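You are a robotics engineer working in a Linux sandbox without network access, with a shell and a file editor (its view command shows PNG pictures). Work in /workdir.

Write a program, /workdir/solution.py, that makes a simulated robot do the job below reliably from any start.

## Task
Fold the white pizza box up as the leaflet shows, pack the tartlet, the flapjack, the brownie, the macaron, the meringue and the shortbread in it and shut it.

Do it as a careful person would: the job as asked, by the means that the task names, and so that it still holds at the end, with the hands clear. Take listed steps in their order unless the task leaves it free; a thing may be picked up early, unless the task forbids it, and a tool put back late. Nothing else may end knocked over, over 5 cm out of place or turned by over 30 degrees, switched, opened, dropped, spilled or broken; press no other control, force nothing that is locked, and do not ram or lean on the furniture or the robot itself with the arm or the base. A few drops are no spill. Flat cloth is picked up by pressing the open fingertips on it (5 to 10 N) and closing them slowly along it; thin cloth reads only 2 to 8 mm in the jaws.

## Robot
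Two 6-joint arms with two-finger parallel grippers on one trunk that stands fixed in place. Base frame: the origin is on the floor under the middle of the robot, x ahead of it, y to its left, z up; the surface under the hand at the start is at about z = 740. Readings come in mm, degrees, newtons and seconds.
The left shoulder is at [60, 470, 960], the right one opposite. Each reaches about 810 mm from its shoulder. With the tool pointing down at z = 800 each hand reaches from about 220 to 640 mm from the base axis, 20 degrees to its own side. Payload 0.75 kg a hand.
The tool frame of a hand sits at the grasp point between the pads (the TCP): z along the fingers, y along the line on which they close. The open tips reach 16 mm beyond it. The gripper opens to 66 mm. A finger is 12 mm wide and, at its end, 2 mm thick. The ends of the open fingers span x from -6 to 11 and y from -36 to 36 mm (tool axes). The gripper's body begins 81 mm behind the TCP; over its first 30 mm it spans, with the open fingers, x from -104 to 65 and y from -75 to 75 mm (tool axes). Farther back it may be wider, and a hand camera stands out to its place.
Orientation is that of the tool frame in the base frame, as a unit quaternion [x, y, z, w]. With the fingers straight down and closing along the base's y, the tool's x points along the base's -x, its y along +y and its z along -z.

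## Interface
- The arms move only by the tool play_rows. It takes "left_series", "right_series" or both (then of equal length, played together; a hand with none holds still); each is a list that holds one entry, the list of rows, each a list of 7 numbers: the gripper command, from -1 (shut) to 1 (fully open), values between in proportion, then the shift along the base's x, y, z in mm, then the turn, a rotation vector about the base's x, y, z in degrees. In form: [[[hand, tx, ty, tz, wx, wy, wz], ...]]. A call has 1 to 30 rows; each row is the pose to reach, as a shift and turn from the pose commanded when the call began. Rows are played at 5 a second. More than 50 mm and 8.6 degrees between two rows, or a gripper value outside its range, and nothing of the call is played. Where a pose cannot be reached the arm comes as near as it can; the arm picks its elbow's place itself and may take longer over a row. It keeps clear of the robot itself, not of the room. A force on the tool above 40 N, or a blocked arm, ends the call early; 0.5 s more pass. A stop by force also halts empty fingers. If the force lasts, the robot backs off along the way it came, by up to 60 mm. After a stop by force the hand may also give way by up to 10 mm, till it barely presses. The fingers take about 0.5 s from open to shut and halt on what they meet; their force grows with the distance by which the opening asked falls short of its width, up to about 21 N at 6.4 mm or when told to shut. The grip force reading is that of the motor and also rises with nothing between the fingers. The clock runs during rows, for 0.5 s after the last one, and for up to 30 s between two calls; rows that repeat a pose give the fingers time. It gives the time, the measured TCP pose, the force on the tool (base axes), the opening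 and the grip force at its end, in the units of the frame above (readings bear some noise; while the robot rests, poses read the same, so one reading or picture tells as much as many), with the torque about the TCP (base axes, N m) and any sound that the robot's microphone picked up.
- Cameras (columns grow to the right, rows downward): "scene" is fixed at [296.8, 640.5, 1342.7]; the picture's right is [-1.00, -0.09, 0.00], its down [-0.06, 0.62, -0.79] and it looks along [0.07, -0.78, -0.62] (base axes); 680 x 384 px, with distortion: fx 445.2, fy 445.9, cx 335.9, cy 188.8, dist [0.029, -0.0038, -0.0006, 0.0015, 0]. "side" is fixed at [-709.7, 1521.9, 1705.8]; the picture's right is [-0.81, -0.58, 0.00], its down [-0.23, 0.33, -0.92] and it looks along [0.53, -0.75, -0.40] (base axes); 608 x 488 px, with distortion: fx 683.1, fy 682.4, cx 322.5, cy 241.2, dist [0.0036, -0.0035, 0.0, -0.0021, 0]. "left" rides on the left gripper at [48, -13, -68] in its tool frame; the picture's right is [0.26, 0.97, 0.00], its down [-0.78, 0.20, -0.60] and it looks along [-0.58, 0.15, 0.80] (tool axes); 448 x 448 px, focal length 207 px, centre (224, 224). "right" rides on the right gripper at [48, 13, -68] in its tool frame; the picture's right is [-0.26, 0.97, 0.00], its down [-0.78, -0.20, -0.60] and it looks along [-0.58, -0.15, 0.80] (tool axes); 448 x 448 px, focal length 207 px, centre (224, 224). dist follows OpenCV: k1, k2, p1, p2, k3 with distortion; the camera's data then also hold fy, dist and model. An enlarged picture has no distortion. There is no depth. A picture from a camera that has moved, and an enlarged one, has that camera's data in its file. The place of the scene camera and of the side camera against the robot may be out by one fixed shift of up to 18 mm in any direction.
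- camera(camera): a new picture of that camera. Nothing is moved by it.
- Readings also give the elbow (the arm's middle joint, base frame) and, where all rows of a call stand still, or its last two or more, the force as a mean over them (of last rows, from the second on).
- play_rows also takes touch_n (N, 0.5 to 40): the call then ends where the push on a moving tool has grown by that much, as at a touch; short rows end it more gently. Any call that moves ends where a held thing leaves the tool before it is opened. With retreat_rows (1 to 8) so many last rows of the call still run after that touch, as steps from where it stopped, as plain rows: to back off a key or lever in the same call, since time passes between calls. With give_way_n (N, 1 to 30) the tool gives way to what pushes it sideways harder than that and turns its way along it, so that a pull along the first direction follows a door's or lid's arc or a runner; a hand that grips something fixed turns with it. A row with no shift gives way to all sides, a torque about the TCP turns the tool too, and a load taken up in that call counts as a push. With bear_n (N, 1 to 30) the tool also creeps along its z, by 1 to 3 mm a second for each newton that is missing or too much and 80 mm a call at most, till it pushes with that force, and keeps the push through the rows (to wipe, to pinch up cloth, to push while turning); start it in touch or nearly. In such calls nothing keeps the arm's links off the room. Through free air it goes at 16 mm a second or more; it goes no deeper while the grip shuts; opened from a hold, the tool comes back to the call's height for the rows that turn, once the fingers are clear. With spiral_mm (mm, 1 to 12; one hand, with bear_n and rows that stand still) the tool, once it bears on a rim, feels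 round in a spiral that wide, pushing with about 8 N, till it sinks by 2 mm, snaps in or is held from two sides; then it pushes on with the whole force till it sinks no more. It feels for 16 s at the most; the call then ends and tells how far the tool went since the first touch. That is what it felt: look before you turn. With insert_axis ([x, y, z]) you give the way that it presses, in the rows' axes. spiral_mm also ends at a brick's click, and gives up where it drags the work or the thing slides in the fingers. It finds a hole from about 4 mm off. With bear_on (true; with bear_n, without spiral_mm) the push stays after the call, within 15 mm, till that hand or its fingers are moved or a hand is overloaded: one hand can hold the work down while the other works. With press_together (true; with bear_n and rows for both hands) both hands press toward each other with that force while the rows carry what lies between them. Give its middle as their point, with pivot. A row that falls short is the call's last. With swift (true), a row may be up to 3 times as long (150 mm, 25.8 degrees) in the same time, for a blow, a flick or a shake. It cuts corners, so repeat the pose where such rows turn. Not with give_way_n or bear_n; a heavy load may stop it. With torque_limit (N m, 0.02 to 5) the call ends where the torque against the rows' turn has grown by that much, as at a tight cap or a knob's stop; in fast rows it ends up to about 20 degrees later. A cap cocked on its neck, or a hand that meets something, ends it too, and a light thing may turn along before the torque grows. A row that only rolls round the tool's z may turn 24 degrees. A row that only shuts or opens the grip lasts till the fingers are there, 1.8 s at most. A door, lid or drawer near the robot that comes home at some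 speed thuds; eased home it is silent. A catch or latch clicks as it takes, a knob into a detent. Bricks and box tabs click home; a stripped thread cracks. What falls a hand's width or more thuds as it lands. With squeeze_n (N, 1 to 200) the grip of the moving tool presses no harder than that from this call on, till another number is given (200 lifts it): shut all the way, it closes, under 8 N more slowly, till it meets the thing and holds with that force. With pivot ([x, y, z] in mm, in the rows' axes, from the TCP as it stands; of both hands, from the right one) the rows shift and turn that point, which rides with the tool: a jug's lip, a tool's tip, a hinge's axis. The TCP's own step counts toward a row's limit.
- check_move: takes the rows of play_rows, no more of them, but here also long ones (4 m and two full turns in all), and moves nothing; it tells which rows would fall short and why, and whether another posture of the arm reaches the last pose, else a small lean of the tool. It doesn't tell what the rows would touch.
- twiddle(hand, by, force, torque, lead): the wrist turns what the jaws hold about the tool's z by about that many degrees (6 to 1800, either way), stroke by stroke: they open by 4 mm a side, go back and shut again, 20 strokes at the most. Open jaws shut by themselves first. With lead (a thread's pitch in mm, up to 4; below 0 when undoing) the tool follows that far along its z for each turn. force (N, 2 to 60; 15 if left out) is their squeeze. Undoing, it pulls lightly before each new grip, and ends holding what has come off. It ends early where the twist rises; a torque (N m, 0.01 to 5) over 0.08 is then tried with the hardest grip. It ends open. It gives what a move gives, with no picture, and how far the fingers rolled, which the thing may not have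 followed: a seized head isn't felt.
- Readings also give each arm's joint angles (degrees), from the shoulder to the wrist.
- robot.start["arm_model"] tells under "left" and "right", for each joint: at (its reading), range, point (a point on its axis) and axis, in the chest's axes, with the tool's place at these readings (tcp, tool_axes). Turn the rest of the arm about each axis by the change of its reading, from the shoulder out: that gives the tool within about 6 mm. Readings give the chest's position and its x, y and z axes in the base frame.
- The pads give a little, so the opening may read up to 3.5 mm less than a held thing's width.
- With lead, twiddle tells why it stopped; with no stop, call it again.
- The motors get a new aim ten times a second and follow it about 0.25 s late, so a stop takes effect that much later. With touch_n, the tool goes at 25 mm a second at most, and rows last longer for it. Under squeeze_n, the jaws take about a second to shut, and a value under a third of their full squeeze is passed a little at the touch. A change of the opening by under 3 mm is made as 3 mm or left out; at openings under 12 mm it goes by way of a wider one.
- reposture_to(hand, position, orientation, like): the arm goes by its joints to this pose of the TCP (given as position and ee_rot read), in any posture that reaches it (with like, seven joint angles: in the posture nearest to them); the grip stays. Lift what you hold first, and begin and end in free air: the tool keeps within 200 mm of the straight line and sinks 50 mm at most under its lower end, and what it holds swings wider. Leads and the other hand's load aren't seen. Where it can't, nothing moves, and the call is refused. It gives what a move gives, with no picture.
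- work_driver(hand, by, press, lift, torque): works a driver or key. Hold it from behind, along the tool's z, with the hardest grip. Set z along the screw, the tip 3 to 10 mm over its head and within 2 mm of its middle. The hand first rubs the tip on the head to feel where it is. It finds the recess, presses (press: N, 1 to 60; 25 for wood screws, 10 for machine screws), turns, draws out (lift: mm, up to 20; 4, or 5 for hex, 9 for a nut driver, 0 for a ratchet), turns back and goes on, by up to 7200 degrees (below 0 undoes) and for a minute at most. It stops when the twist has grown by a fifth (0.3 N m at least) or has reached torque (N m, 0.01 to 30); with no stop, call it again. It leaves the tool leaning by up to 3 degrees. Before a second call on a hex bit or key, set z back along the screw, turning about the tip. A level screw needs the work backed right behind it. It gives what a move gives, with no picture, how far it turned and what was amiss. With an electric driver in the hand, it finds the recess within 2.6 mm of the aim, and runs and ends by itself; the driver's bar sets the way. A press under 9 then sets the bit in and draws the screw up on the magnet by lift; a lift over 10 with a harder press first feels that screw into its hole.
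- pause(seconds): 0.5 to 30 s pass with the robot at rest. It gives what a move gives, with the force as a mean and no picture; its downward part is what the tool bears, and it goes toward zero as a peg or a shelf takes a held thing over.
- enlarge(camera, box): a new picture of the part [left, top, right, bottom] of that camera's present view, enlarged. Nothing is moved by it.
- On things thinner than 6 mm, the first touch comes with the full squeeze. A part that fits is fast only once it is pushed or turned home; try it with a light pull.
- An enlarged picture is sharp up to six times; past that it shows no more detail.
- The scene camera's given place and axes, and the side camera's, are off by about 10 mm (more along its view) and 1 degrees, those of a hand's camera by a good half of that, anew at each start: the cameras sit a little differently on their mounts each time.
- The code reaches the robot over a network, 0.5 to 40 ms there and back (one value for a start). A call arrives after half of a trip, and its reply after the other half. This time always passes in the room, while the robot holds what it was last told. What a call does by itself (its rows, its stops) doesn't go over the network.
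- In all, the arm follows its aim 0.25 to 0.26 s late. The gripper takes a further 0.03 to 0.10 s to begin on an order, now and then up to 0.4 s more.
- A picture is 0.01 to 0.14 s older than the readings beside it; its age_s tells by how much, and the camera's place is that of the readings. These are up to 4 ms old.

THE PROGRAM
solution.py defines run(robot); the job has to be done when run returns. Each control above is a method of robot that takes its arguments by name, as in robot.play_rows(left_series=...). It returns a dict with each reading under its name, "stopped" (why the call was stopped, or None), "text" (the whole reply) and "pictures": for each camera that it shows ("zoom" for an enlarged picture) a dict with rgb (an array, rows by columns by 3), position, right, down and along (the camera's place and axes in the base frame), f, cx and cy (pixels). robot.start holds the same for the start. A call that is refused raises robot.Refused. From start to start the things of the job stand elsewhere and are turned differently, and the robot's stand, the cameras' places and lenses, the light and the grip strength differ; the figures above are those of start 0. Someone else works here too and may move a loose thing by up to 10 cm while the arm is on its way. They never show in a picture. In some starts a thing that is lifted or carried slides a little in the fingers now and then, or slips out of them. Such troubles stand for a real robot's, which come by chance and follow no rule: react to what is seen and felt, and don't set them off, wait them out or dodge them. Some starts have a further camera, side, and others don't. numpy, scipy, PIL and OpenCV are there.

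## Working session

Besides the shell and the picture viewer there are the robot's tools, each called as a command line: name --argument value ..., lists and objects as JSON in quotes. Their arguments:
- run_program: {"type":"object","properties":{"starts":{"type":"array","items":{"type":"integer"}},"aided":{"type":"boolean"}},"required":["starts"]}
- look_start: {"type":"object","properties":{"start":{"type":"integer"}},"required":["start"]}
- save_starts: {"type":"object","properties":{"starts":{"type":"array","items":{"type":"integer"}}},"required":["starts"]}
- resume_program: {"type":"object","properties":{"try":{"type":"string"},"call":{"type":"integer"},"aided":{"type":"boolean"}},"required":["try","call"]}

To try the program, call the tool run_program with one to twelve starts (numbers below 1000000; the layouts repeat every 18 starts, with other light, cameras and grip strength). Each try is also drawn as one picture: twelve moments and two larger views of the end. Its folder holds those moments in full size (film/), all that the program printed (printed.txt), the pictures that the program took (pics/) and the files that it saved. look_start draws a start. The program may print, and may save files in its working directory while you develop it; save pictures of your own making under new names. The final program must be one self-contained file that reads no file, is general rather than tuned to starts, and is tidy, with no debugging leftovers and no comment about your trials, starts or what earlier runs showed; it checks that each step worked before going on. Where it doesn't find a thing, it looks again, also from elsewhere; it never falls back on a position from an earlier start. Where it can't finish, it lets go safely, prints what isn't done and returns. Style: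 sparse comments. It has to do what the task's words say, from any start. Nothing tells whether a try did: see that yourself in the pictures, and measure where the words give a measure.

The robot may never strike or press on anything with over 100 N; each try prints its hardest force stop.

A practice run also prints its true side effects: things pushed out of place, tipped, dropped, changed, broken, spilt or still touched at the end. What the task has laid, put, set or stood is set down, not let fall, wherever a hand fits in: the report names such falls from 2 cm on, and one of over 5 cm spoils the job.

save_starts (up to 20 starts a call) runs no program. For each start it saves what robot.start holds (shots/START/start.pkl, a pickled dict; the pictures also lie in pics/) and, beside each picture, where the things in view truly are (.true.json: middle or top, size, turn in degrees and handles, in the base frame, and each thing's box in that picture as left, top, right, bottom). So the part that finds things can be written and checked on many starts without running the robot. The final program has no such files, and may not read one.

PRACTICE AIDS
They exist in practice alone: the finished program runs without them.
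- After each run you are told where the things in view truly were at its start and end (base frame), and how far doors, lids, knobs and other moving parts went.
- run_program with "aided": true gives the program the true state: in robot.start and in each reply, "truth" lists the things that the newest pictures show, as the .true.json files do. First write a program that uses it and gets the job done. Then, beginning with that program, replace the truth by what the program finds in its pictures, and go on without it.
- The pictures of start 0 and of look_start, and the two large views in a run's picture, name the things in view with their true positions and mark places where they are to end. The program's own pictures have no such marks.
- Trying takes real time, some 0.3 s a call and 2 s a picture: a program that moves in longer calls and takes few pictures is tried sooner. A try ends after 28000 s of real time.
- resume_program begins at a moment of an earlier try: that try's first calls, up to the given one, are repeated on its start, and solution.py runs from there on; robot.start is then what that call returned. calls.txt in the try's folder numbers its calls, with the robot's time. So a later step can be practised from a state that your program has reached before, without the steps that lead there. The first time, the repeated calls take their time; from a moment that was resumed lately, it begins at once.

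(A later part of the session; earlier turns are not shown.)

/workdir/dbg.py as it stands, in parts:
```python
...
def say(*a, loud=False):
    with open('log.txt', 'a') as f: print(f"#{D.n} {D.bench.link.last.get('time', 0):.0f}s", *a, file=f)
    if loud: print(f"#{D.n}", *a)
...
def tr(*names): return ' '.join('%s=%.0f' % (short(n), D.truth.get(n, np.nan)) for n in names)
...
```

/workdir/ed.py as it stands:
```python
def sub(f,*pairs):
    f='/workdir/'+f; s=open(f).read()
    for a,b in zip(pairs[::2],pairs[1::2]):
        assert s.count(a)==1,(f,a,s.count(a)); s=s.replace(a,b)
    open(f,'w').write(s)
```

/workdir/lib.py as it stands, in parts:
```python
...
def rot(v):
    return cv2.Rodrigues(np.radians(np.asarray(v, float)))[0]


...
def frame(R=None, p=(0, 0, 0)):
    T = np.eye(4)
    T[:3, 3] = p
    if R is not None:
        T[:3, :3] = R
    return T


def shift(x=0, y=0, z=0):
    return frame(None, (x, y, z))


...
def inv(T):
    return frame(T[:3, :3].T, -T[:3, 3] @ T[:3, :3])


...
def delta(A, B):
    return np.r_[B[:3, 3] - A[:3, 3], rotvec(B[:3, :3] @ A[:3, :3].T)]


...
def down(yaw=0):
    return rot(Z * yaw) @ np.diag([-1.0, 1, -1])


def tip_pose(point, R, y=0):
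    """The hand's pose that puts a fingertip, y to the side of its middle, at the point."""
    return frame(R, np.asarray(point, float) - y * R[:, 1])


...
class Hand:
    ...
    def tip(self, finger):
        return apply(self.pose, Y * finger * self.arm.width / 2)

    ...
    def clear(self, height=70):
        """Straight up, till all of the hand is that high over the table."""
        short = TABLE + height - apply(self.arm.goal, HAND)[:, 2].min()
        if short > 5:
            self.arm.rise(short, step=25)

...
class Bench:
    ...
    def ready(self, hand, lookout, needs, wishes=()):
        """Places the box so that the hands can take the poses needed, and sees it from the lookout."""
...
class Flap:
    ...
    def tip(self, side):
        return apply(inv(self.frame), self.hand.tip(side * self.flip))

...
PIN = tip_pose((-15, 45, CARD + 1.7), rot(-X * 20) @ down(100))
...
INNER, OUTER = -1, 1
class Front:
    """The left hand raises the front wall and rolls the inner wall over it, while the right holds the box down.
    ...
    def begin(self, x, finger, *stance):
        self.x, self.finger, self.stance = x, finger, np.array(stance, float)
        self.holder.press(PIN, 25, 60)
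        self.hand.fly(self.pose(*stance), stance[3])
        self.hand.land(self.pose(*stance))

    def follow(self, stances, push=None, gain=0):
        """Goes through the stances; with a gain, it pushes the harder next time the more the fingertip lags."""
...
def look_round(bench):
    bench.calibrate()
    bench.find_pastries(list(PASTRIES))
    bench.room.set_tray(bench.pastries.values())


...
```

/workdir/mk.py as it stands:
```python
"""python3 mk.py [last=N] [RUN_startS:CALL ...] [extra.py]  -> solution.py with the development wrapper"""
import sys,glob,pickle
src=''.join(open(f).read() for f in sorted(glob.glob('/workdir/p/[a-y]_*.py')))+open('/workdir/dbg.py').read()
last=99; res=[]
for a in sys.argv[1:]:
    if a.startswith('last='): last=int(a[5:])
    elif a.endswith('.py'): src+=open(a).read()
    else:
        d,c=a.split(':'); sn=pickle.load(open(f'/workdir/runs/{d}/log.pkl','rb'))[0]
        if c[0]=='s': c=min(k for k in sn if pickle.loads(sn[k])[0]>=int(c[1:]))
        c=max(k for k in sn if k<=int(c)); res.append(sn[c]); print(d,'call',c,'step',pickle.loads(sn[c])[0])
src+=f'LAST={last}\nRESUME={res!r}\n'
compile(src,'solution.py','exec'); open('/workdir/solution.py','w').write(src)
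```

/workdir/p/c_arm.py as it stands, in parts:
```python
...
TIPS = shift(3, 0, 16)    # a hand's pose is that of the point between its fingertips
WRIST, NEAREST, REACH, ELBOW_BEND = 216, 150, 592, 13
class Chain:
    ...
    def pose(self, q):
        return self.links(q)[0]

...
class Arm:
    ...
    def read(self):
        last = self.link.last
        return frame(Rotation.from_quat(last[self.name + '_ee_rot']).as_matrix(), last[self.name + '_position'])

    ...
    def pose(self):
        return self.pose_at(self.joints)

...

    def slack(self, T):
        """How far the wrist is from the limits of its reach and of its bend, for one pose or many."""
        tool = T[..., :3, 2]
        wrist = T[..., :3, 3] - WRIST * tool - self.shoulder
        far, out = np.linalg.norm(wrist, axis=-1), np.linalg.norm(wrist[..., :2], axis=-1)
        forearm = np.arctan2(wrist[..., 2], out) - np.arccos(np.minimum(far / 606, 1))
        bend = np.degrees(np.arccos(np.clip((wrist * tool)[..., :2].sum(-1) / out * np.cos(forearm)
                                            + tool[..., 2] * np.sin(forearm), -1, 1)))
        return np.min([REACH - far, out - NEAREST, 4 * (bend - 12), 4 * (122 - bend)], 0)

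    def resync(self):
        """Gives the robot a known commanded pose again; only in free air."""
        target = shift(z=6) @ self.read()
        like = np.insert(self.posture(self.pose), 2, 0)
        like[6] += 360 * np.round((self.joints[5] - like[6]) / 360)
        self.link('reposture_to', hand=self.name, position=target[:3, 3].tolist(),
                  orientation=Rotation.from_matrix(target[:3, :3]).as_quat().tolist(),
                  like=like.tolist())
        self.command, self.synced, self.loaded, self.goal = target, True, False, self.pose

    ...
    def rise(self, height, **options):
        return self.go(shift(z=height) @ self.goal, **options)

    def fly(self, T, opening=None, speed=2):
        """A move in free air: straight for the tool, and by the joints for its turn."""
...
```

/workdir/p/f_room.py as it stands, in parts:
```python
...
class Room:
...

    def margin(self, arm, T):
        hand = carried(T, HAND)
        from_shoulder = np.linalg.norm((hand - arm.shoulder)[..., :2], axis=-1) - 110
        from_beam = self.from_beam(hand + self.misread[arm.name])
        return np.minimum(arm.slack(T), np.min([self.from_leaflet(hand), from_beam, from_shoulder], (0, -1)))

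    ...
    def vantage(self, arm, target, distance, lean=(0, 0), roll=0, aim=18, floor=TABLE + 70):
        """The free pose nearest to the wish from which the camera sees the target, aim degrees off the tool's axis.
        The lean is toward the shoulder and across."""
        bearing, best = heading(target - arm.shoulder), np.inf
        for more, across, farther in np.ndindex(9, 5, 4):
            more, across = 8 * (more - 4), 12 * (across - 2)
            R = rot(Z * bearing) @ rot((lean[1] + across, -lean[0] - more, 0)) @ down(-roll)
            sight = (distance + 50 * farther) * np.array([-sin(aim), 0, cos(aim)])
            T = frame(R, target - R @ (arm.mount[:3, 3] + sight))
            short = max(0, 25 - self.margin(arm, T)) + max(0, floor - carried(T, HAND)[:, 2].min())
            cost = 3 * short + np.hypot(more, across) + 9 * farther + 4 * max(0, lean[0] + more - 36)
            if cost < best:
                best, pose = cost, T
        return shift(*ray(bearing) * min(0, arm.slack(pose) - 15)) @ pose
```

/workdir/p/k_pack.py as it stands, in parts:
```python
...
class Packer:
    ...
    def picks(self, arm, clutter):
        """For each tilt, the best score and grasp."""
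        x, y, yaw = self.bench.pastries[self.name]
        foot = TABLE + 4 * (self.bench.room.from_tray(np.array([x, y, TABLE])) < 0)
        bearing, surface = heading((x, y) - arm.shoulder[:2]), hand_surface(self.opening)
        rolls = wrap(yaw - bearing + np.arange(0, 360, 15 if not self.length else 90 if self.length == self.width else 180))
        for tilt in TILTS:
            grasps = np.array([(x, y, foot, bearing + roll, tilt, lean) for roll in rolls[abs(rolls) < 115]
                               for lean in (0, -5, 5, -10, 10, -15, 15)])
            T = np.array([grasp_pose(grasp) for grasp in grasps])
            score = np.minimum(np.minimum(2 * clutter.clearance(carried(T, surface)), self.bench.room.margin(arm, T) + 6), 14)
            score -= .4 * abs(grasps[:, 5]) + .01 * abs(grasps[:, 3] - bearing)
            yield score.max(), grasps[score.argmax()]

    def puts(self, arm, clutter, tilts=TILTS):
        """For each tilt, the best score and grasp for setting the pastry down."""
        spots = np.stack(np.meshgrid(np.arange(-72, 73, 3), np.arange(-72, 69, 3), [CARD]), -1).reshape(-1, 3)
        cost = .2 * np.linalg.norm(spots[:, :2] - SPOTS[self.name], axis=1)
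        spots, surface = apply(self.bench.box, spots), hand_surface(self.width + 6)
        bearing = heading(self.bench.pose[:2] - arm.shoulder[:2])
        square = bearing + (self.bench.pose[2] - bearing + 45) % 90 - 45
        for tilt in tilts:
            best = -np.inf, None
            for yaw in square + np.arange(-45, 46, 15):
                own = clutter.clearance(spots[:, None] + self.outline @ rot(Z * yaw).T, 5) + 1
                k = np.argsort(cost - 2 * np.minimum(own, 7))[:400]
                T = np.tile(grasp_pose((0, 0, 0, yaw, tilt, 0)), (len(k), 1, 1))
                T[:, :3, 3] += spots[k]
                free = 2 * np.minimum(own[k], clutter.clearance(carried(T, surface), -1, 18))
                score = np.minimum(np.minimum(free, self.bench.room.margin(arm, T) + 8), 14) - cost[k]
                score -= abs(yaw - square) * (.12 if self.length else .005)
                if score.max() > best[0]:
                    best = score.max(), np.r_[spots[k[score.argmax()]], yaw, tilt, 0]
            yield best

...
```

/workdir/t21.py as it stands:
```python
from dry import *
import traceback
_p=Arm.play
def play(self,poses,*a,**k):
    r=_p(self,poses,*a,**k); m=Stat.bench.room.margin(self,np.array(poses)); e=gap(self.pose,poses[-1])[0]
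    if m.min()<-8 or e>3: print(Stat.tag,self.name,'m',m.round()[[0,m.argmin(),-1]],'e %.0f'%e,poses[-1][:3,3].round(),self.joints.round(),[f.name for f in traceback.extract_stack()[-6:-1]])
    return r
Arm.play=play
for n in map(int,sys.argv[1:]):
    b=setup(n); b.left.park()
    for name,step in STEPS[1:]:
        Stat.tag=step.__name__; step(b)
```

```bash
cd /workdir && python3 - <<'E'
from ed import sub
s=open('p/c_arm.py').read()
a=s.index('    def slack(self, T):'); b=s.index('    def resync(self):')
s=s[:a]+'''    def slack(self, T, plain=False):
        """How far the wrist is from the limits of its reach and of its bend, for one pose or many.
        plain: it has to bend downward, so that no way between such poses flips it."""
        tool = T[..., :3, 2]
        wrist = T[..., :3, 3] - WRIST * tool - self.shoulder
        far, out = np.linalg.norm(wrist, axis=-1), np.linalg.norm(wrist[..., :2], axis=-1)
        forearm = np.arctan2(wrist[..., 2], out) - np.arccos(np.minimum(far / 606, 1))
        turned = ((wrist * tool)[..., :2].sum(-1) / out + 1j * tool[..., 2]) * np.exp(-1j * forearm)
        bend = np.degrees(np.arccos(np.clip(turned.real, -1, 1)))
        return np.min([REACH - far, out - NEAREST, 4 * (bend - 12), 4 * (122 - bend), -500 * turned.imag + 500 * (not plain)], 0)

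'''+s[b:]
open('p/c_arm.py','w').write(s)
sub('p/f_room.py','def margin(self, arm, T):','def margin(self, arm, T, plain=False):','np.minimum(arm.slack(T), np.min(','np.minimum(arm.slack(T, plain), np.min(',
'max(0, 25 - self.margin(arm, T))','max(0, 25 - self.margin(arm, T, True))')
sub('p/k_pack.py','self.bench.room.margin(arm, T) + 6','self.bench.room.margin(arm, T, True) + 6','self.bench.room.margin(arm, T) + 8','self.bench.room.margin(arm, T, True) + 8')
E
cat > x_wipe.py <<'E'
import re
def main(b):
    look_round(b); F=Front(b); R=b.right.arm; robot=b.link.robot
    R.fly(frame(down(90),(380,-250,1000))); out=[]
    for tilt in (0,5):
      for x in range(238,268,3):
        T=tip_pose((x,-220,720),rot(-Y*tilt)@down(90)); C=T@inv(TIPS)
        t=robot.check_move(right_series=[[[1,*delta(R.command,shift(z=270)@C).tolist()],[1,*delta(R.command,C).tolist()]]])['text']
        k=re.search(r'row 2: ([^;]*); short by ([\d.]+) mm',t); out.append(round(float(k[2])) if k else 0)
    say('map',out,b.room.misread)
    F.x,F.finger=15,OUTER
    needs=[(F.holder,PIN)]+[(F.hand,F.pose(y,z,t,60)) for y,z in((-112,1),(-88,30)) for t in (-6,27)]
    b.ready(F.hand,F.lookout,needs); say('margin',b.margin(needs,b.box))
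    F.begin(15,OUTER,-110,8,27,60); res={}
    for rep in range(3):
      for tilt,H,fast in ((27,9,0),(27,16,0),(8,9,0),(8,16,0),(8,16,1),(40,12,0)):
        F.level=0; F.follow([(-112,8,tilt,60)],(0,0)); F.follow([(-110,1)]*2,(0,-7)); F.level+=F.tip[1]-1
        F.follow([(-105,1),(-96,1),(-96,1)],(4,-7)); F.follow([(-94,1)]*2,(H-1,-5)); y0=F.tip[0]; f0=F.hand.arm.force
        if y0>-93: say('under',y0); res.setdefault((tilt,H,fast),[]).append('U'); F.follow([(-112,8)],(0,0)); continue
        F.follow([(-99,5),(-98,12),(-97,19),(-96,22)] if fast else [(-99,3),(-99,6),(-98.5,10),(-98,14),(-97,18),(-96,22)],(H,0))
        t=F.tip; res.setdefault((tilt,H,fast),[]).append('%.0f/%.0f'%(t[0]-y0,t[1]))
        say(tilt,H,fast,'y0 %.1f'%y0,t,f0,F.hand.arm.force)
        F.follow([(-112,22),(-112,10)],(0,0))
    b.link('camera',camera='scene')
    print(res,tr('front','rim','inner'))
    F.hand.clear(); F.holder.arm.rise(10); F.holder.clear()
E
python3 t21.py 5 3 6 | cut -c1-200 | awk '!s[$0]++' | head -40; python3 mk.py x_wipe.py
```

```text
    near wall move [ 308. -118.  186.] -> [ 390. -150.  180.] [-103.    0.   30.]
move right m [ 62. -11. -11.] e 0 [ 493. -150.  770.] [ 37.  50.  65.  -0.  66. -53.] ['ready', 'ready', 'place', 'move', 'move_box']
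    near wall TIGHT [0, 70, 85, 113] box 1
near wall right m [  6. -15.  -2.] e 0 [ 260. -150.  743.] [ 58.  28. 114.  -0.  38. -32.] ['fold', 'bite', 'let_go', 'play', 'play']
    near front ear move [ 390. -150.  180.] -> [ 370. -150.  174.] [103. -55.  30.]
    far front ear move [ 370. -150.  174.] -> [ 350. -150.  180.] [-103.    0.   30.]
    fold_front move [ 350. -150.  180.] -> [340. -70. 156.] [-103.    0.   30.]
    far wing move [340. -70. 156.] -> [350. -70. 174.] [-103.    0.   30.]
    near wing move [350. -70. 174.] -> [380. -70. 186.] [-103.    0.   30.]
    far wall move [ 457. -161.  172.] -> [ 420. -230.  172.] [103.   0.  30.]
    fold_front move [ 420. -230.  172.] -> [ 370. -130.  168.] [103. -55.  30.]
    near wing move [ 370. -130.  168.] -> [ 370. -130.  192.] [-103.    0.   30.]
    pack move [ 370. -130.  192.] -> [330. -20. 180.] [-103.    0.   30.]
pack right m [  1. -37. -37.] e 10 [433. -20. 976.] [ 51.  56.  13.  -0. 107. -40.] ['park', 'fly', 'clear', 'rise', 'go']
    near wall move [ 337. -252.  189.] -> [ 410. -250.  174.] [-103.   55.   30.]
    far front ear move [ 410. -250.  174.] -> [ 380. -250.  180.] [103.   0.  30.]
    fold_front move [ 380. -250.  180.] -> [ 310. -220.  180.] [-103.    0.   30.]
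    fold_front move [ 310. -220.  180.] -> [ 350. -150.  162.] [-103.    0.   30.]
    flap move [ 350. -150.  162.] -> [ 420. -150.  180.] [103. -55.  30.]
    raise_lid move [ 420. -150.  180.] -> [ 310. -130.  180.] [  0.  -10.    2.8]
    pack move [ 310. -130.  180.] -> [310. -90. 168.] [-103.    0.   30.]
    shut move [310. -90. 168.] -> [ 320. -120.  174.] [-103.    0.   30.]
```

run_program --starts '[8,0,13,7,10,16]' --aided true

```text
start 8: the program ran to its end; ended at 208 s after 200 calls; force stops 0; side effects: none; picture: runs/090_start8/film.png
truly, at the start (base frame, mm): white pizza box middle [348.0, -148.0, 741.0], turned 179.0 degrees; tartlet middle [622.0, 291.0, 753.0], turned 163.0 degrees; white pizza box inside top [348.0, -150.0, 743.0], turned 179.0 degrees; flapjack middle [546.0, 321.0, 753.0], turned -113.0 degrees; brownie middle [591.0, 211.0, 754.0], turned 154.0 degrees; macaron middle [514.0, 241.0, 754.0], turned 166.0 degrees; meringue middle [559.0, 131.0, 754.0], turned -108.0 degrees; shortbread middle [483.0, 161.0, 752.0], turned -115.0 degrees; white pizza box right front ear middle [225.0, -14.0, 741.0], turned to -0.0 degrees (shut 90.0, open 0.0); white pizza box front wall middle [350.0, -17.0, 741.0], turned to -0.0 degrees (shut 90.0, open 0.0); white pizza box wall top middle [351.0, 10.0, 741.0], turned to 0.0 degrees (shut 90.0, open 0.0); white pizza box inner wall middle [351.0, 37.0, 741.0], turned to 0.0 degrees (shut 90.0, open 0.0); white pizza box right side middle [223.0, -146.0, 741.0], turned to 0.0 degrees (shut 90.0, open 0.0); white pizza box left front ear middle [476.0, -17.0, 741.0], turned to -0.0 degrees (shut 90.0, open 0.0); white pizza box left side middle [474.0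, -150.0, 741.0], turned to 0.0 degrees (shut 90.0, open 0.0); white pizza box right back ear middle [221.0, -276.0, 741.0], turned to 0.0 degrees (shut 90.0, open 0.0)
truly, at the end (base frame, mm): white pizza box middle [348.0, -149.0, 741.0], turned 179.0 degrees; tartlet middle [622.0, 291.0, 753.0], turned 163.0 degrees; white pizza box inside top [348.0, -150.0, 743.0], turned 179.0 degrees; flapjack middle [546.0, 321.0, 753.0], turned -113.0 degrees; brownie middle [591.0, 211.0, 754.0], turned 154.0 degrees; macaron middle [514.0, 241.0, 754.0], turned 166.0 degrees; meringue middle [559.0, 131.0, 754.0], turned -108.0 degrees; shortbread middle [483.0, 161.0, 752.0], turned -115.0 degrees; white pizza box inner wall middle [350.0, 35.0, 752.0], turned to 1.4 degrees (shut 90.0, open 0.0); white pizza box wall top middle [350.0, 9.0, 746.0], turned to 6.0 degrees (shut 90.0, open 0.0); white pizza box back wall middle [346.0, -279.0, 742.0], turned to 0.1 degrees (shut 90.0, open 0.0); white pizza box front wall middle [350.0, -18.0, 744.0], turned to 4.8 degrees (shut 90.0, open 0.0); white pizza box left side middle [474.0, -150.0, 742.0], turned to 0.1 degrees (shut 90.0, open 0.0); white pizza box left back ear middle [472.0, -281.0, 742.0], turned to 0.1 degrees (shut 90.0, open 0.0); white pizza box right front ear middle [224.0, -15.0, 742.0], turned to -0.0 degrees (shut 90.0, open 0.0); white pizza box right side middle [222.0, -147.0, 742.0], turned to 0.1 degrees (shut 90.0, open 0.0)
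truly, parts that move: white pizza box right front ear turns from 90 (shut) to 0 (open) degrees: -0 at the start, -0 to -0 on the way, -0 at the end; white pizza box front wall turns from 90 (shut) to 0 (open) degrees: -0 at the start, -0 to 17.9 on the way, 4.8 at the end; white pizza box wall top turns from 90 (shut) to 0 (open) degrees: 0 at the start, 0 to 18.9 on the way, 6 at the end; white pizza box inner wall turns from 90 (shut) to 0 (open) degrees: 0 at the start, 0 to 14.7 on the way, 1.4 at the end; white pizza box right side turns from 90 (shut) to 0 (open) degrees: 0 at the start, 0 to 0.1 on the way, 0.1 at the end; white pizza box left front ear turns from 90 (shut) to 0 (open) degrees: -0 at the start, -0 to -0 on the way, -0 at the end; white pizza box left side turns from 90 (shut) to 0 (open) degrees: 0 at the start, 0 to 0.1 on the way, 0.1 at the end; white pizza box right back ear turns from 90 (shut) to 0 (open) degrees: 0 at the start, 0 to 0.2 on the way, 0.2 at the end
{(27, 9, 0): ['16/30', 'U', 'U'], (27, 16, 0): ['19/34', 'U', 'U'], (8, 9, 0): ['5/25', '7/27', '7/27'], (8, 16, 0): ['12/34', '13/34', 'U'], (8, 16, 1): ['13/34', '14/34', 'U'], (40, 12, 0): ['U', 'U', 'U']} front=5 rim=6 inner=1

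start 0: the program ran to its end; ended at 230 s after 212 calls; force stops 0; side effects: none; picture: runs/090_start0/film.png
truly, at the start (base frame, mm): white pizza box middle [452.0, -228.0, 741.0], turned -175.0 degrees; tartlet middle [434.0, 248.0, 753.0], turned -114.0 degrees; white pizza box inside top [452.0, -230.0, 743.0], turned -175.0 degrees; flapjack middle [395.0, 176.0, 753.0], turned -30.0 degrees; brownie middle [510.0, 208.0, 754.0], turned -123.0 degrees; macaron middle [471.0, 135.0, 754.0], turned -111.0 degrees; meringue middle [586.0, 167.0, 754.0], turned -25.0 degrees; shortbread middle [547.0, 95.0, 752.0], turned -32.0 degrees; white pizza box right front ear middle [315.0, -108.0, 741.0], turned to -0.0 degrees (shut 90.0, open 0.0); white pizza box right side middle [327.0, -240.0, 741.0], turned to 0.0 degrees (shut 90.0, open 0.0); white pizza box front wall middle [440.0, -98.0, 741.0], turned to -0.0 degrees (shut 90.0, open 0.0); small baking tray middle [490.0, 171.0, 744.0], turned -118.0 degrees; white pizza box wall top middle [437.0, -70.0, 741.0], turned to 0.0 degrees (shut 90.0, open 0.0); white pizza box inner wall middle [435.0, -44.0, 741.0], turned to 0.0 degrees (shut 90.0, open 0.0); white pizza box right back ear middle [339.0, -369.0, 741.0], turned to 0.0 degrees (shut 90.0, open 0.0); white pizza box left front ear middle [564.0, -84.0, 741.0], turned to -0.0 degrees (shut 90.0, open 0.0)
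truly, at the end (base frame, mm): white pizza box middle [367.0, -158.0, 741.0], turned -173.0 degrees; tartlet middle [434.0, 248.0, 753.0], turned -114.0 degrees; white pizza box inside top [368.0, -159.0, 743.0], turned -173.0 degrees; flapjack middle [395.0, 176.0, 753.0], turned -30.0 degrees; brownie middle [510.0, 208.0, 754.0], turned -123.0 degrees; macaron middle [471.0, 135.0, 754.0], turned -111.0 degrees; meringue middle [586.0, 167.0, 754.0], turned -25.0 degrees; shortbread middle [547.0, 95.0, 752.0], turned -32.0 degrees; white pizza box inner wall middle [344.0, 25.0, 749.0], turned to 0.8 degrees (shut 90.0, open 0.0); white pizza box wall top middle [348.0, -1.0, 746.0], turned to 1.9 degrees (shut 90.0, open 0.0); white pizza box back wall middle [384.0, -288.0, 742.0], turned to 0.1 degrees (shut 90.0, open 0.0); white pizza box front wall middle [351.0, -28.0, 743.0], turned to 4.4 degrees (shut 90.0, open 0.0); white pizza box left side middle [492.0, -142.0, 742.0], turned to 0.1 degrees (shut 90.0, open 0.0); white pizza box left back ear middle [508.0, -271.0, 742.0], turned to 0.2 degrees (shut 90.0, open 0.0); white pizza box right front ear middle [226.0, -42.0, 742.0], turned to 0.2 degrees (shut 90.0, open 0.0); white pizza box right side middle [243.0, -173.0, 742.0], turned to 0.2 degrees (shut 90.0, open 0.0)
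truly, parts that move: white pizza box right front ear turns from 90 (shut) to 0 (open) degrees: -0 at the start, -0 to 0.3 on the way, 0.2 at the end; white pizza box right side turns from 90 (shut) to 0 (open) degrees: 0 at the start, 0 to 0.2 on the way, 0.2 at the end; white pizza box front wall turns from 90 (shut) to 0 (open) degrees: -0 at the start, -0 to 17.7 on the way, 4.4 at the end; white pizza box wall top turns from 90 (shut) to 0 (open) degrees: 0 at the start, 0 to 14.6 on the way, 1.9 at the end; white pizza box inner wall turns from 90 (shut) to 0 (open) degrees: 0 at the start, 0 to 13.9 on the way, 0.8 at the end; white pizza box right back ear turns from 90 (shut) to 0 (open) degrees: 0 at the start, 0 to 0.2 on the way, 0.2 at the end; white pizza box left front ear turns from 90 (shut) to 0 (open) degrees: -0 at the start, -0 to 0.2 on the way, 0.2 at the end; white pizza box back wall turns from 90 (shut) to 0 (open) degrees: -0 at the start, -0 to 0.1 on the way, 0.1 at the end
{(27, 9, 0): ['15/29', '3/22', '5/25'], (27, 16, 0): ['17/32', '17/32', 'U'], (8, 9, 0): ['4/22', '5/25', '5/22'], (8, 16, 0): ['7/28', '9/30', '9/31'], (8, 16, 1): ['7/28', '9/31', '10/32'], (40, 12, 0): ['U', 'U', 'U']} front=4 rim=2 inner=1

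start 13: the program ran to its end; ended at 235 s after 216 calls; force stops 0; side effects: none; picture: runs/090_start13/film.png
truly, at the start (base frame, mm): white pizza box middle [361.0, -262.0, 741.0], turned 168.0 degrees; tartlet middle [532.0, 112.0, 753.0], turned 102.0 degrees; white pizza box inside top [360.0, -264.0, 743.0], turned 168.0 degrees; flapjack middle [520.0, 193.0, 753.0], turned -174.0 degrees; brownie middle [447.0, 100.0, 754.0], turned 93.0 degrees; macaron middle [435.0, 181.0, 754.0], turned 105.0 degrees; meringue middle [362.0, 87.0, 754.0], turned -169.0 degrees; shortbread middle [350.0, 168.0, 752.0], turned -176.0 degrees; white pizza box front wall middle [388.0, -134.0, 741.0], turned to -0.0 degrees (shut 90.0, open 0.0); white pizza box wall top middle [394.0, -107.0, 741.0], turned to 0.0 degrees (shut 90.0, open 0.0); small baking tray middle [441.0, 140.0, 744.0], turned 98.0 degrees; white pizza box inner wall middle [399.0, -81.0, 741.0], turned to 0.0 degrees (shut 90.0, open 0.0); white pizza box right front ear middle [266.0, -106.0, 741.0], turned to -0.0 degrees (shut 90.0, open 0.0); white pizza box left front ear middle [511.0, -159.0, 741.0], turned to -0.0 degrees (shut 90.0, open 0.0); white pizza box right side middle [238.0, -236.0, 741.0], turned to 0.0 degrees (shut 90.0, open 0.0); white pizza box left side middle [484.0, -288.0, 741.0], turned to 0.0 degrees (shut 90.0, open 0.0)
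truly, at the end (base frame, mm): white pizza box middle [268.0, -214.0, 741.0], turned 170.0 degrees; tartlet middle [532.0, 112.0, 753.0], turned 102.0 degrees; white pizza box inside top [268.0, -215.0, 743.0], turned 170.0 degrees; flapjack middle [520.0, 193.0, 753.0], turned -174.0 degrees; brownie middle [447.0, 100.0, 754.0], turned 93.0 degrees; macaron middle [435.0, 181.0, 754.0], turned 105.0 degrees; meringue middle [362.0, 87.0, 754.0], turned -169.0 degrees; shortbread middle [350.0, 168.0, 752.0], turned -176.0 degrees; white pizza box inner wall middle [300.0, -32.0, 743.0], turned to 1.3 degrees (shut 90.0, open 0.0); white pizza box wall top middle [295.0, -58.0, 742.0], turned to 1.1 degrees (shut 90.0, open 0.0); white pizza box back wall middle [246.0, -343.0, 742.0], turned to 0.0 degrees (shut 90.0, open 0.0); white pizza box front wall middle [290.0, -85.0, 742.0], turned to 0.3 degrees (shut 90.0, open 0.0); white pizza box left side middle [392.0, -235.0, 742.0], turned to 0.2 degrees (shut 90.0, open 0.0); white pizza box left back ear middle [370.0, -363.0, 742.0], turned to 0.2 degrees (shut 90.0, open 0.0); white pizza box right front ear middle [167.0, -62.0, 742.0], turned to 0.1 degrees (shut 90.0, open 0.0); white pizza box right side middle [144.0, -192.0, 742.0], turned to 0.1 degrees (shut 90.0, open 0.0)
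truly, parts that move: white pizza box front wall turns from 90 (shut) to 0 (open) degrees: -0 at the start, -0 to 9.8 on the way, 0.3 at the end; white pizza box wall top turns from 90 (shut) to 0 (open) degrees: 0 at the start, -0.1 to 14.5 on the way, 1.1 at the end; white pizza box inner wall turns from 90 (shut) to 0 (open) degrees: 0 at the start, 0 to 13.9 on the way, 1.3 at the end; white pizza box right front ear turns from 90 (shut) to 0 (open) degrees: -0 at the start, -0 to 0.1 on the way, 0.1 at the end; white pizza box left front ear turns from 90 (shut) to 0 (open) degrees: -0 at the start, -0 to 0.1 on the way, 0.1 at the end; white pizza box right side turns from 90 (shut) to 0 (open) degrees: 0 at the start, 0 to 0.1 on the way, 0.1 at the end; white pizza box left side turns from 90 (shut) to 0 (open) degrees: 0 at the start, 0 to 0.2 on the way, 0.2 at the end; white pizza box back wall turns from 90 (shut) to 0 (open) degrees: -0 at the start, -0 to 0.1 on the way, 0 at the end
{(27, 9, 0): ['19/30', '4/27', '3/24'], (27, 16, 0): ['7/31', '6/29', '6/29'], (8, 9, 0): ['3/24', '3/24', '3/23'], (8, 16, 0): ['7/30', '6/28', '7/31'], (8, 16, 1): ['5/29', '6/30', '6/29'], (40, 12, 0): ['19/32', '19/32', '22/32']} front=0 rim=1 inner=1

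start 7: the program ran to its end; ended at 102 s after 113 calls; force stops 1, the hardest at 40 N; side effects: tb box is still touched; picture: runs/090_start7/film.png
truly, at the start (base frame, mm): white pizza box middle [376.0, -209.0, 741.0], turned -160.0 degrees; tartlet middle [419.0, 268.0, 753.0], turned -154.0 degrees; white pizza box inside top [377.0, -210.0, 743.0], turned -160.0 degrees; flapjack middle [343.0, 237.0, 753.0], turned -70.0 degrees; brownie middle [452.0, 188.0, 754.0], turned -163.0 degrees; macaron middle [376.0, 157.0, 754.0], turned -151.0 degrees; meringue middle [484.0, 109.0, 754.0], turned -65.0 degrees; shortbread middle [409.0, 78.0, 752.0], turned -72.0 degrees; white pizza box front wall middle [332.0, -86.0, 741.0], turned to -0.0 degrees (shut 90.0, open 0.0); white pizza box wall top middle [323.0, -60.0, 741.0], turned to -0.0 degrees (shut 90.0, open 0.0); white pizza box left front ear middle [450.0, -42.0, 741.0], turned to 0.0 degrees (shut 90.0, open 0.0); white pizza box left side middle [495.0, -166.0, 741.0], turned to 0.0 degrees (shut 90.0, open 0.0); white pizza box inner wall middle [314.0, -35.0, 741.0], turned to -0.0 degrees (shut 90.0, open 0.0); white pizza box right front ear middle [214.0, -126.0, 742.0], turned to -0.0 degrees (shut 90.0, open 0.0); white pizza box right side middle [258.0, -251.0, 741.0], turned to -0.0 degrees (shut 90.0, open 0.0); small baking tray middle [414.0, 173.0, 744.0], turned -158.0 degrees
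truly, at the end (base frame, mm): white pizza box middle [348.0, -211.0, 741.0], turned -161.0 degrees; tartlet middle [418.0, 269.0, 753.0], turned -155.0 degrees; white pizza box inside top [348.0, -212.0, 743.0], turned -161.0 degrees; flapjack middle [342.0, 239.0, 753.0], turned -71.0 degrees; brownie middle [450.0, 189.0, 754.0], turned -164.0 degrees; macaron middle [374.0, 159.0, 754.0], turned -152.0 degrees; meringue middle [481.0, 109.0, 754.0], turned -66.0 degrees; shortbread middle [405.0, 79.0, 752.0], turned -73.0 degrees; white pizza box inner wall middle [287.0, -36.0, 742.0], turned to 0.1 degrees (shut 90.0, open 0.0); white pizza box wall top middle [296.0, -62.0, 742.0], turned to -0.1 degrees (shut 90.0, open 0.0); white pizza box front wall middle [305.0, -87.0, 742.0], turned to 0.2 degrees (shut 90.0, open 0.0); white pizza box back wall middle [391.0, -334.0, 742.0], turned to 0.1 degrees (shut 90.0, open 0.0); white pizza box left side middle [466.0, -170.0, 742.0], turned to 0.1 degrees (shut 90.0, open 0.0); white pizza box left back ear middle [509.0, -293.0, 742.0], turned to 0.1 degrees (shut 90.0, open 0.0); white pizza box right front ear middle [186.0, -127.0, 742.0], turned to 0.1 degrees (shut 90.0, open 0.0); white pizza box right side middle [229.0, -252.0, 742.0], turned to 0.1 degrees (shut 90.0, open 0.0)
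truly, parts that move: white pizza box front wall turns from 90 (shut) to 0 (open) degrees: -0 at the start, -0 to 6.2 on the way, 0.2 at the end; white pizza box wall top turns from 90 (shut) to 0 (open) degrees: -0 at the start, -0.1 to 7.3 on the way, -0.1 at the end; white pizza box left front ear turns from 90 (shut) to 0 (open) degrees: 0 at the start, 0 to 0 on the way, 0 at the end; white pizza box left side turns from 90 (shut) to 0 (open) degrees: 0 at the start, 0 to 0.1 on the way, 0.1 at the end; white pizza box inner wall turns from 90 (shut) to 0 (open) degrees: -0 at the start, -0 to 6.6 on the way, 0.1 at the end; white pizza box right front ear turns from 90 (shut) to 0 (open) degrees: -0 at the start, -0 to 0.1 on the way, 0.1 at the end; white pizza box right side turns from 90 (shut) to 0 (open) degrees: -0 at the start, -0 to 0.1 on the way, 0.1 at the end; white pizza box back wall turns from 90 (shut) to 0 (open) degrees: 0 at the start, 0 to 0.1 on the way, 0.1 at the end
93 find the box and the pastries ed(f'{self.name} arm: {why}')
<run_path>.Blocked: left arm: stopped in row 3 (left hand): the force on the tool passed its limit at 40 N (the readings are from after the stop); the commanded pose is now the measured one

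start 10: the program ran to its end; ended at 218 s after 208 calls; force stops 0; side effects: none; picture: runs/090_start10/film.png
truly, at the start (base frame, mm): white pizza box middle [267.0, -233.0, 741.0], turned 173.0 degrees; tartlet middle [441.0, -21.0, 753.0], turned 27.0 degrees; white pizza box inside top [267.0, -234.0, 743.0], turned 173.0 degrees; flapjack middle [516.0, 12.0, 753.0], turned 111.0 degrees; brownie middle [407.0, 58.0, 754.0], turned 18.0 degrees; macaron middle [483.0, 91.0, 754.0], turned 30.0 degrees; meringue middle [374.0, 138.0, 754.0], turned 116.0 degrees; shortbread middle [449.0, 170.0, 752.0], turned 109.0 degrees; small baking tray middle [445.0, 75.0, 744.0], turned 23.0 degrees; white pizza box front wall middle [283.0, -103.0, 741.0], turned to -0.0 degrees (shut 90.0, open 0.0); white pizza box left front ear middle [408.0, -117.0, 741.0], turned to -0.0 degrees (shut 90.0, open 0.0); white pizza box wall top middle [287.0, -76.0, 741.0], turned to 0.0 degrees (shut 90.0, open 0.0); white pizza box left side middle [392.0, -249.0, 741.0], turned to 0.0 degrees (shut 90.0, open 0.0); white pizza box inner wall middle [290.0, -49.0, 741.0], turned to 0.0 degrees (shut 90.0, open 0.0); white pizza box back wall middle [250.0, -362.0, 741.0], turned to -0.0 degrees (shut 90.0, open 0.0); white pizza box left back ear middle [375.0, -378.0, 741.0], turned to 0.0 degrees (shut 90.0, open 0.0)
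truly, at the end (base frame, mm): white pizza box middle [268.0, -227.0, 741.0], turned 173.0 degrees; tartlet middle [442.0, -18.0, 753.0], turned 27.0 degrees; white pizza box inside top [267.0, -228.0, 743.0], turned 173.0 degrees; flapjack middle [517.0, 14.0, 753.0], turned 111.0 degrees; brownie middle [408.0, 61.0, 754.0], turned 18.0 degrees; macaron middle [483.0, 93.0, 754.0], turned 30.0 degrees; meringue middle [374.0, 140.0, 754.0], turned 116.0 degrees; shortbread middle [449.0, 172.0, 752.0], turned 109.0 degrees; white pizza box inner wall middle [290.0, -44.0, 753.0], turned to 6.6 degrees (shut 90.0, open 0.0); white pizza box wall top middle [287.0, -70.0, 745.0], turned to 8.6 degrees (shut 90.0, open 0.0); white pizza box back wall middle [251.0, -356.0, 742.0], turned to 0.1 degrees (shut 90.0, open 0.0); white pizza box front wall middle [284.0, -97.0, 743.0], turned to 3.1 degrees (shut 90.0, open 0.0); white pizza box left side middle [392.0, -242.0, 742.0], turned to 0.2 degrees (shut 90.0, open 0.0); white pizza box left back ear middle [376.0, -371.0, 742.0], turned to 0.2 degrees (shut 90.0, open 0.0); white pizza box right front ear middle [160.0, -80.0, 742.0], turned to 0.2 degrees (shut 90.0, open 0.0); white pizza box right side middle [143.0, -211.0, 742.0], turned to 0.2 degrees (shut 90.0, open 0.0)
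truly, parts that move: white pizza box front wall turns from 90 (shut) to 0 (open) degrees: -0 at the start, -0 to 15.9 on the way, 3.1 at the end; white pizza box left front ear turns from 90 (shut) to 0 (open) degrees: -0 at the start, -0 to 0.5 on the way, 0.5 at the end; white pizza box wall top turns from 90 (shut) to 0 (open) degrees: 0 at the start, 0 to 21 on the way, 8.6 at the end; white pizza box left side turns from 90 (shut) to 0 (open) degrees: 0 at the start, 0 to 0.2 on the way, 0.2 at the end; white pizza box inner wall turns from 90 (shut) to 0 (open) degrees: 0 at the start, 0 to 17.5 on the way, 6.6 at the end; white pizza box back wall turns from 90 (shut) to 0 (open) degrees: -0 at the start, -0 to 0.1 on the way, 0.1 at the end; white pizza box left back ear turns from 90 (shut) to 0 (open) degrees: 0 at the start, 0 to 0.2 on the way, 0.2 at the end; white pizza box lid turns from 90 (shut) to 0 (open) degrees: 0 at the start, -0.1 to 0 on the way, -0.1 at the end
{(27, 9, 0): ['3/22', 'U', 'U'], (27, 16, 0): ['9/32', 'U', 'U'], (8, 9, 0): ['9/29', '9/28', 'U'], (8, 16, 0): ['20/36', 'U', 'U'], (8, 16, 1): ['20/37', '19/36', 'U'], (40, 12, 0): ['U', 'U', 'U']} front=3 rim=9 inner=7

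start 16: the program ran to its end; ended at 216 s after 208 calls; force stops 0; side effects: none; picture: runs/090_start16/film.png
truly, at the start (base frame, mm): white pizza box middle [380.0, -226.0, 741.0], turned -178.0 degrees; tartlet middle [435.0, 226.0, 753.0], turned 172.0 degrees; white pizza box inside top [380.0, -228.0, 743.0], turned -178.0 degrees; flapjack middle [355.0, 242.0, 753.0], turned -104.0 degrees; brownie middle [417.0, 141.0, 754.0], turned 163.0 degrees; macaron middle [337.0, 158.0, 754.0], turned 175.0 degrees; meringue middle [400.0, 57.0, 754.0], turned -99.0 degrees; shortbread middle [319.0, 74.0, 752.0], turned -106.0 degrees; white pizza box front wall middle [375.0, -95.0, 741.0], turned to -0.0 degrees (shut 90.0, open 0.0); white pizza box right front ear middle [249.0, -99.0, 741.0], turned to -0.0 degrees (shut 90.0, open 0.0); white pizza box wall top middle [374.0, -68.0, 741.0], turned to 0.0 degrees (shut 90.0, open 0.0); small baking tray middle [377.0, 150.0, 744.0], turned 168.0 degrees; white pizza box right side middle [254.0, -231.0, 741.0], turned to 0.0 degrees (shut 90.0, open 0.0); white pizza box inner wall middle [373.0, -41.0, 741.0], turned to 0.0 degrees (shut 90.0, open 0.0); white pizza box left front ear middle [500.0, -89.0, 741.0], turned to -0.0 degrees (shut 90.0, open 0.0); white pizza box left side middle [505.0, -221.0, 741.0], turned to 0.0 degrees (shut 90.0, open 0.0)
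truly, at the end (base frame, mm): white pizza box middle [310.0, -210.0, 741.0], turned -176.0 degrees; tartlet middle [435.0, 226.0, 753.0], turned 172.0 degrees; white pizza box inside top [310.0, -211.0, 743.0], turned -176.0 degrees; flapjack middle [355.0, 242.0, 753.0], turned -104.0 degrees; brownie middle [417.0, 141.0, 754.0], turned 163.0 degrees; macaron middle [337.0, 158.0, 754.0], turned 175.0 degrees; meringue middle [400.0, 57.0, 754.0], turned -99.0 degrees; shortbread middle [320.0, 74.0, 752.0], turned -105.0 degrees; white pizza box inner wall middle [297.0, -26.0, 750.0], turned to 0.9 degrees (shut 90.0, open 0.0); white pizza box wall top middle [299.0, -52.0, 746.0], turned to 0.9 degrees (shut 90.0, open 0.0); white pizza box back wall middle [319.0, -340.0, 742.0], turned to 0.1 degrees (shut 90.0, open 0.0); white pizza box front wall middle [301.0, -79.0, 744.0], turned to 5.3 degrees (shut 90.0, open 0.0); white pizza box left side middle [435.0, -201.0, 742.0], turned to 0.1 degrees (shut 90.0, open 0.0); white pizza box left back ear middle [445.0, -331.0, 742.0], turned to 0.2 degrees (shut 90.0, open 0.0); white pizza box right front ear middle [175.0, -87.0, 742.0], turned to 0.1 degrees (shut 90.0, open 0.0); white pizza box right side middle [185.0, -219.0, 742.0], turned to 0.2 degrees (shut 90.0, open 0.0)
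truly, parts that move: white pizza box front wall turns from 90 (shut) to 0 (open) degrees: -0 at the start, -0 to 18.9 on the way, 5.3 at the end; white pizza box right front ear turns from 90 (shut) to 0 (open) degrees: -0 at the start, -0 to 0.1 on the way, 0.1 at the end; white pizza box wall top turns from 90 (shut) to 0 (open) degrees: 0 at the start, 0 to 14 on the way, 0.9 at the end; white pizza box right side turns from 90 (shut) to 0 (open) degrees: 0 at the start, 0 to 0.2 on the way, 0.2 at the end; white pizza box inner wall turns from 90 (shut) to 0 (open) degrees: 0 at the start, 0 to 13.1 on the way, 0.9 at the end; white pizza box left front ear turns from 90 (shut) to 0 (open) degrees: -0 at the start, -0 to 0.1 on the way, 0.1 at the end; white pizza box left side turns from 90 (shut) to 0 (open) degrees: 0 at the start, 0 to 0.1 on the way, 0.1 at the end; white pizza box back wall turns from 90 (shut) to 0 (open) degrees: -0 at the start, -0 to 0.1 on the way, 0.1 at the end
{(27, 9, 0): ['16/33', 'U', 'U'], (27, 16, 0): ['19/37', 'U', 'U'], (8, 9, 0): ['6/27', '7/27', '6/26'], (8, 16, 0): ['15/36', '14/36', '14/37'], (8, 16, 1): ['14/36', '14/35', '14/37'], (40, 12, 0): ['U', 'U', 'U']} front=5 rim=1 inner=1
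```

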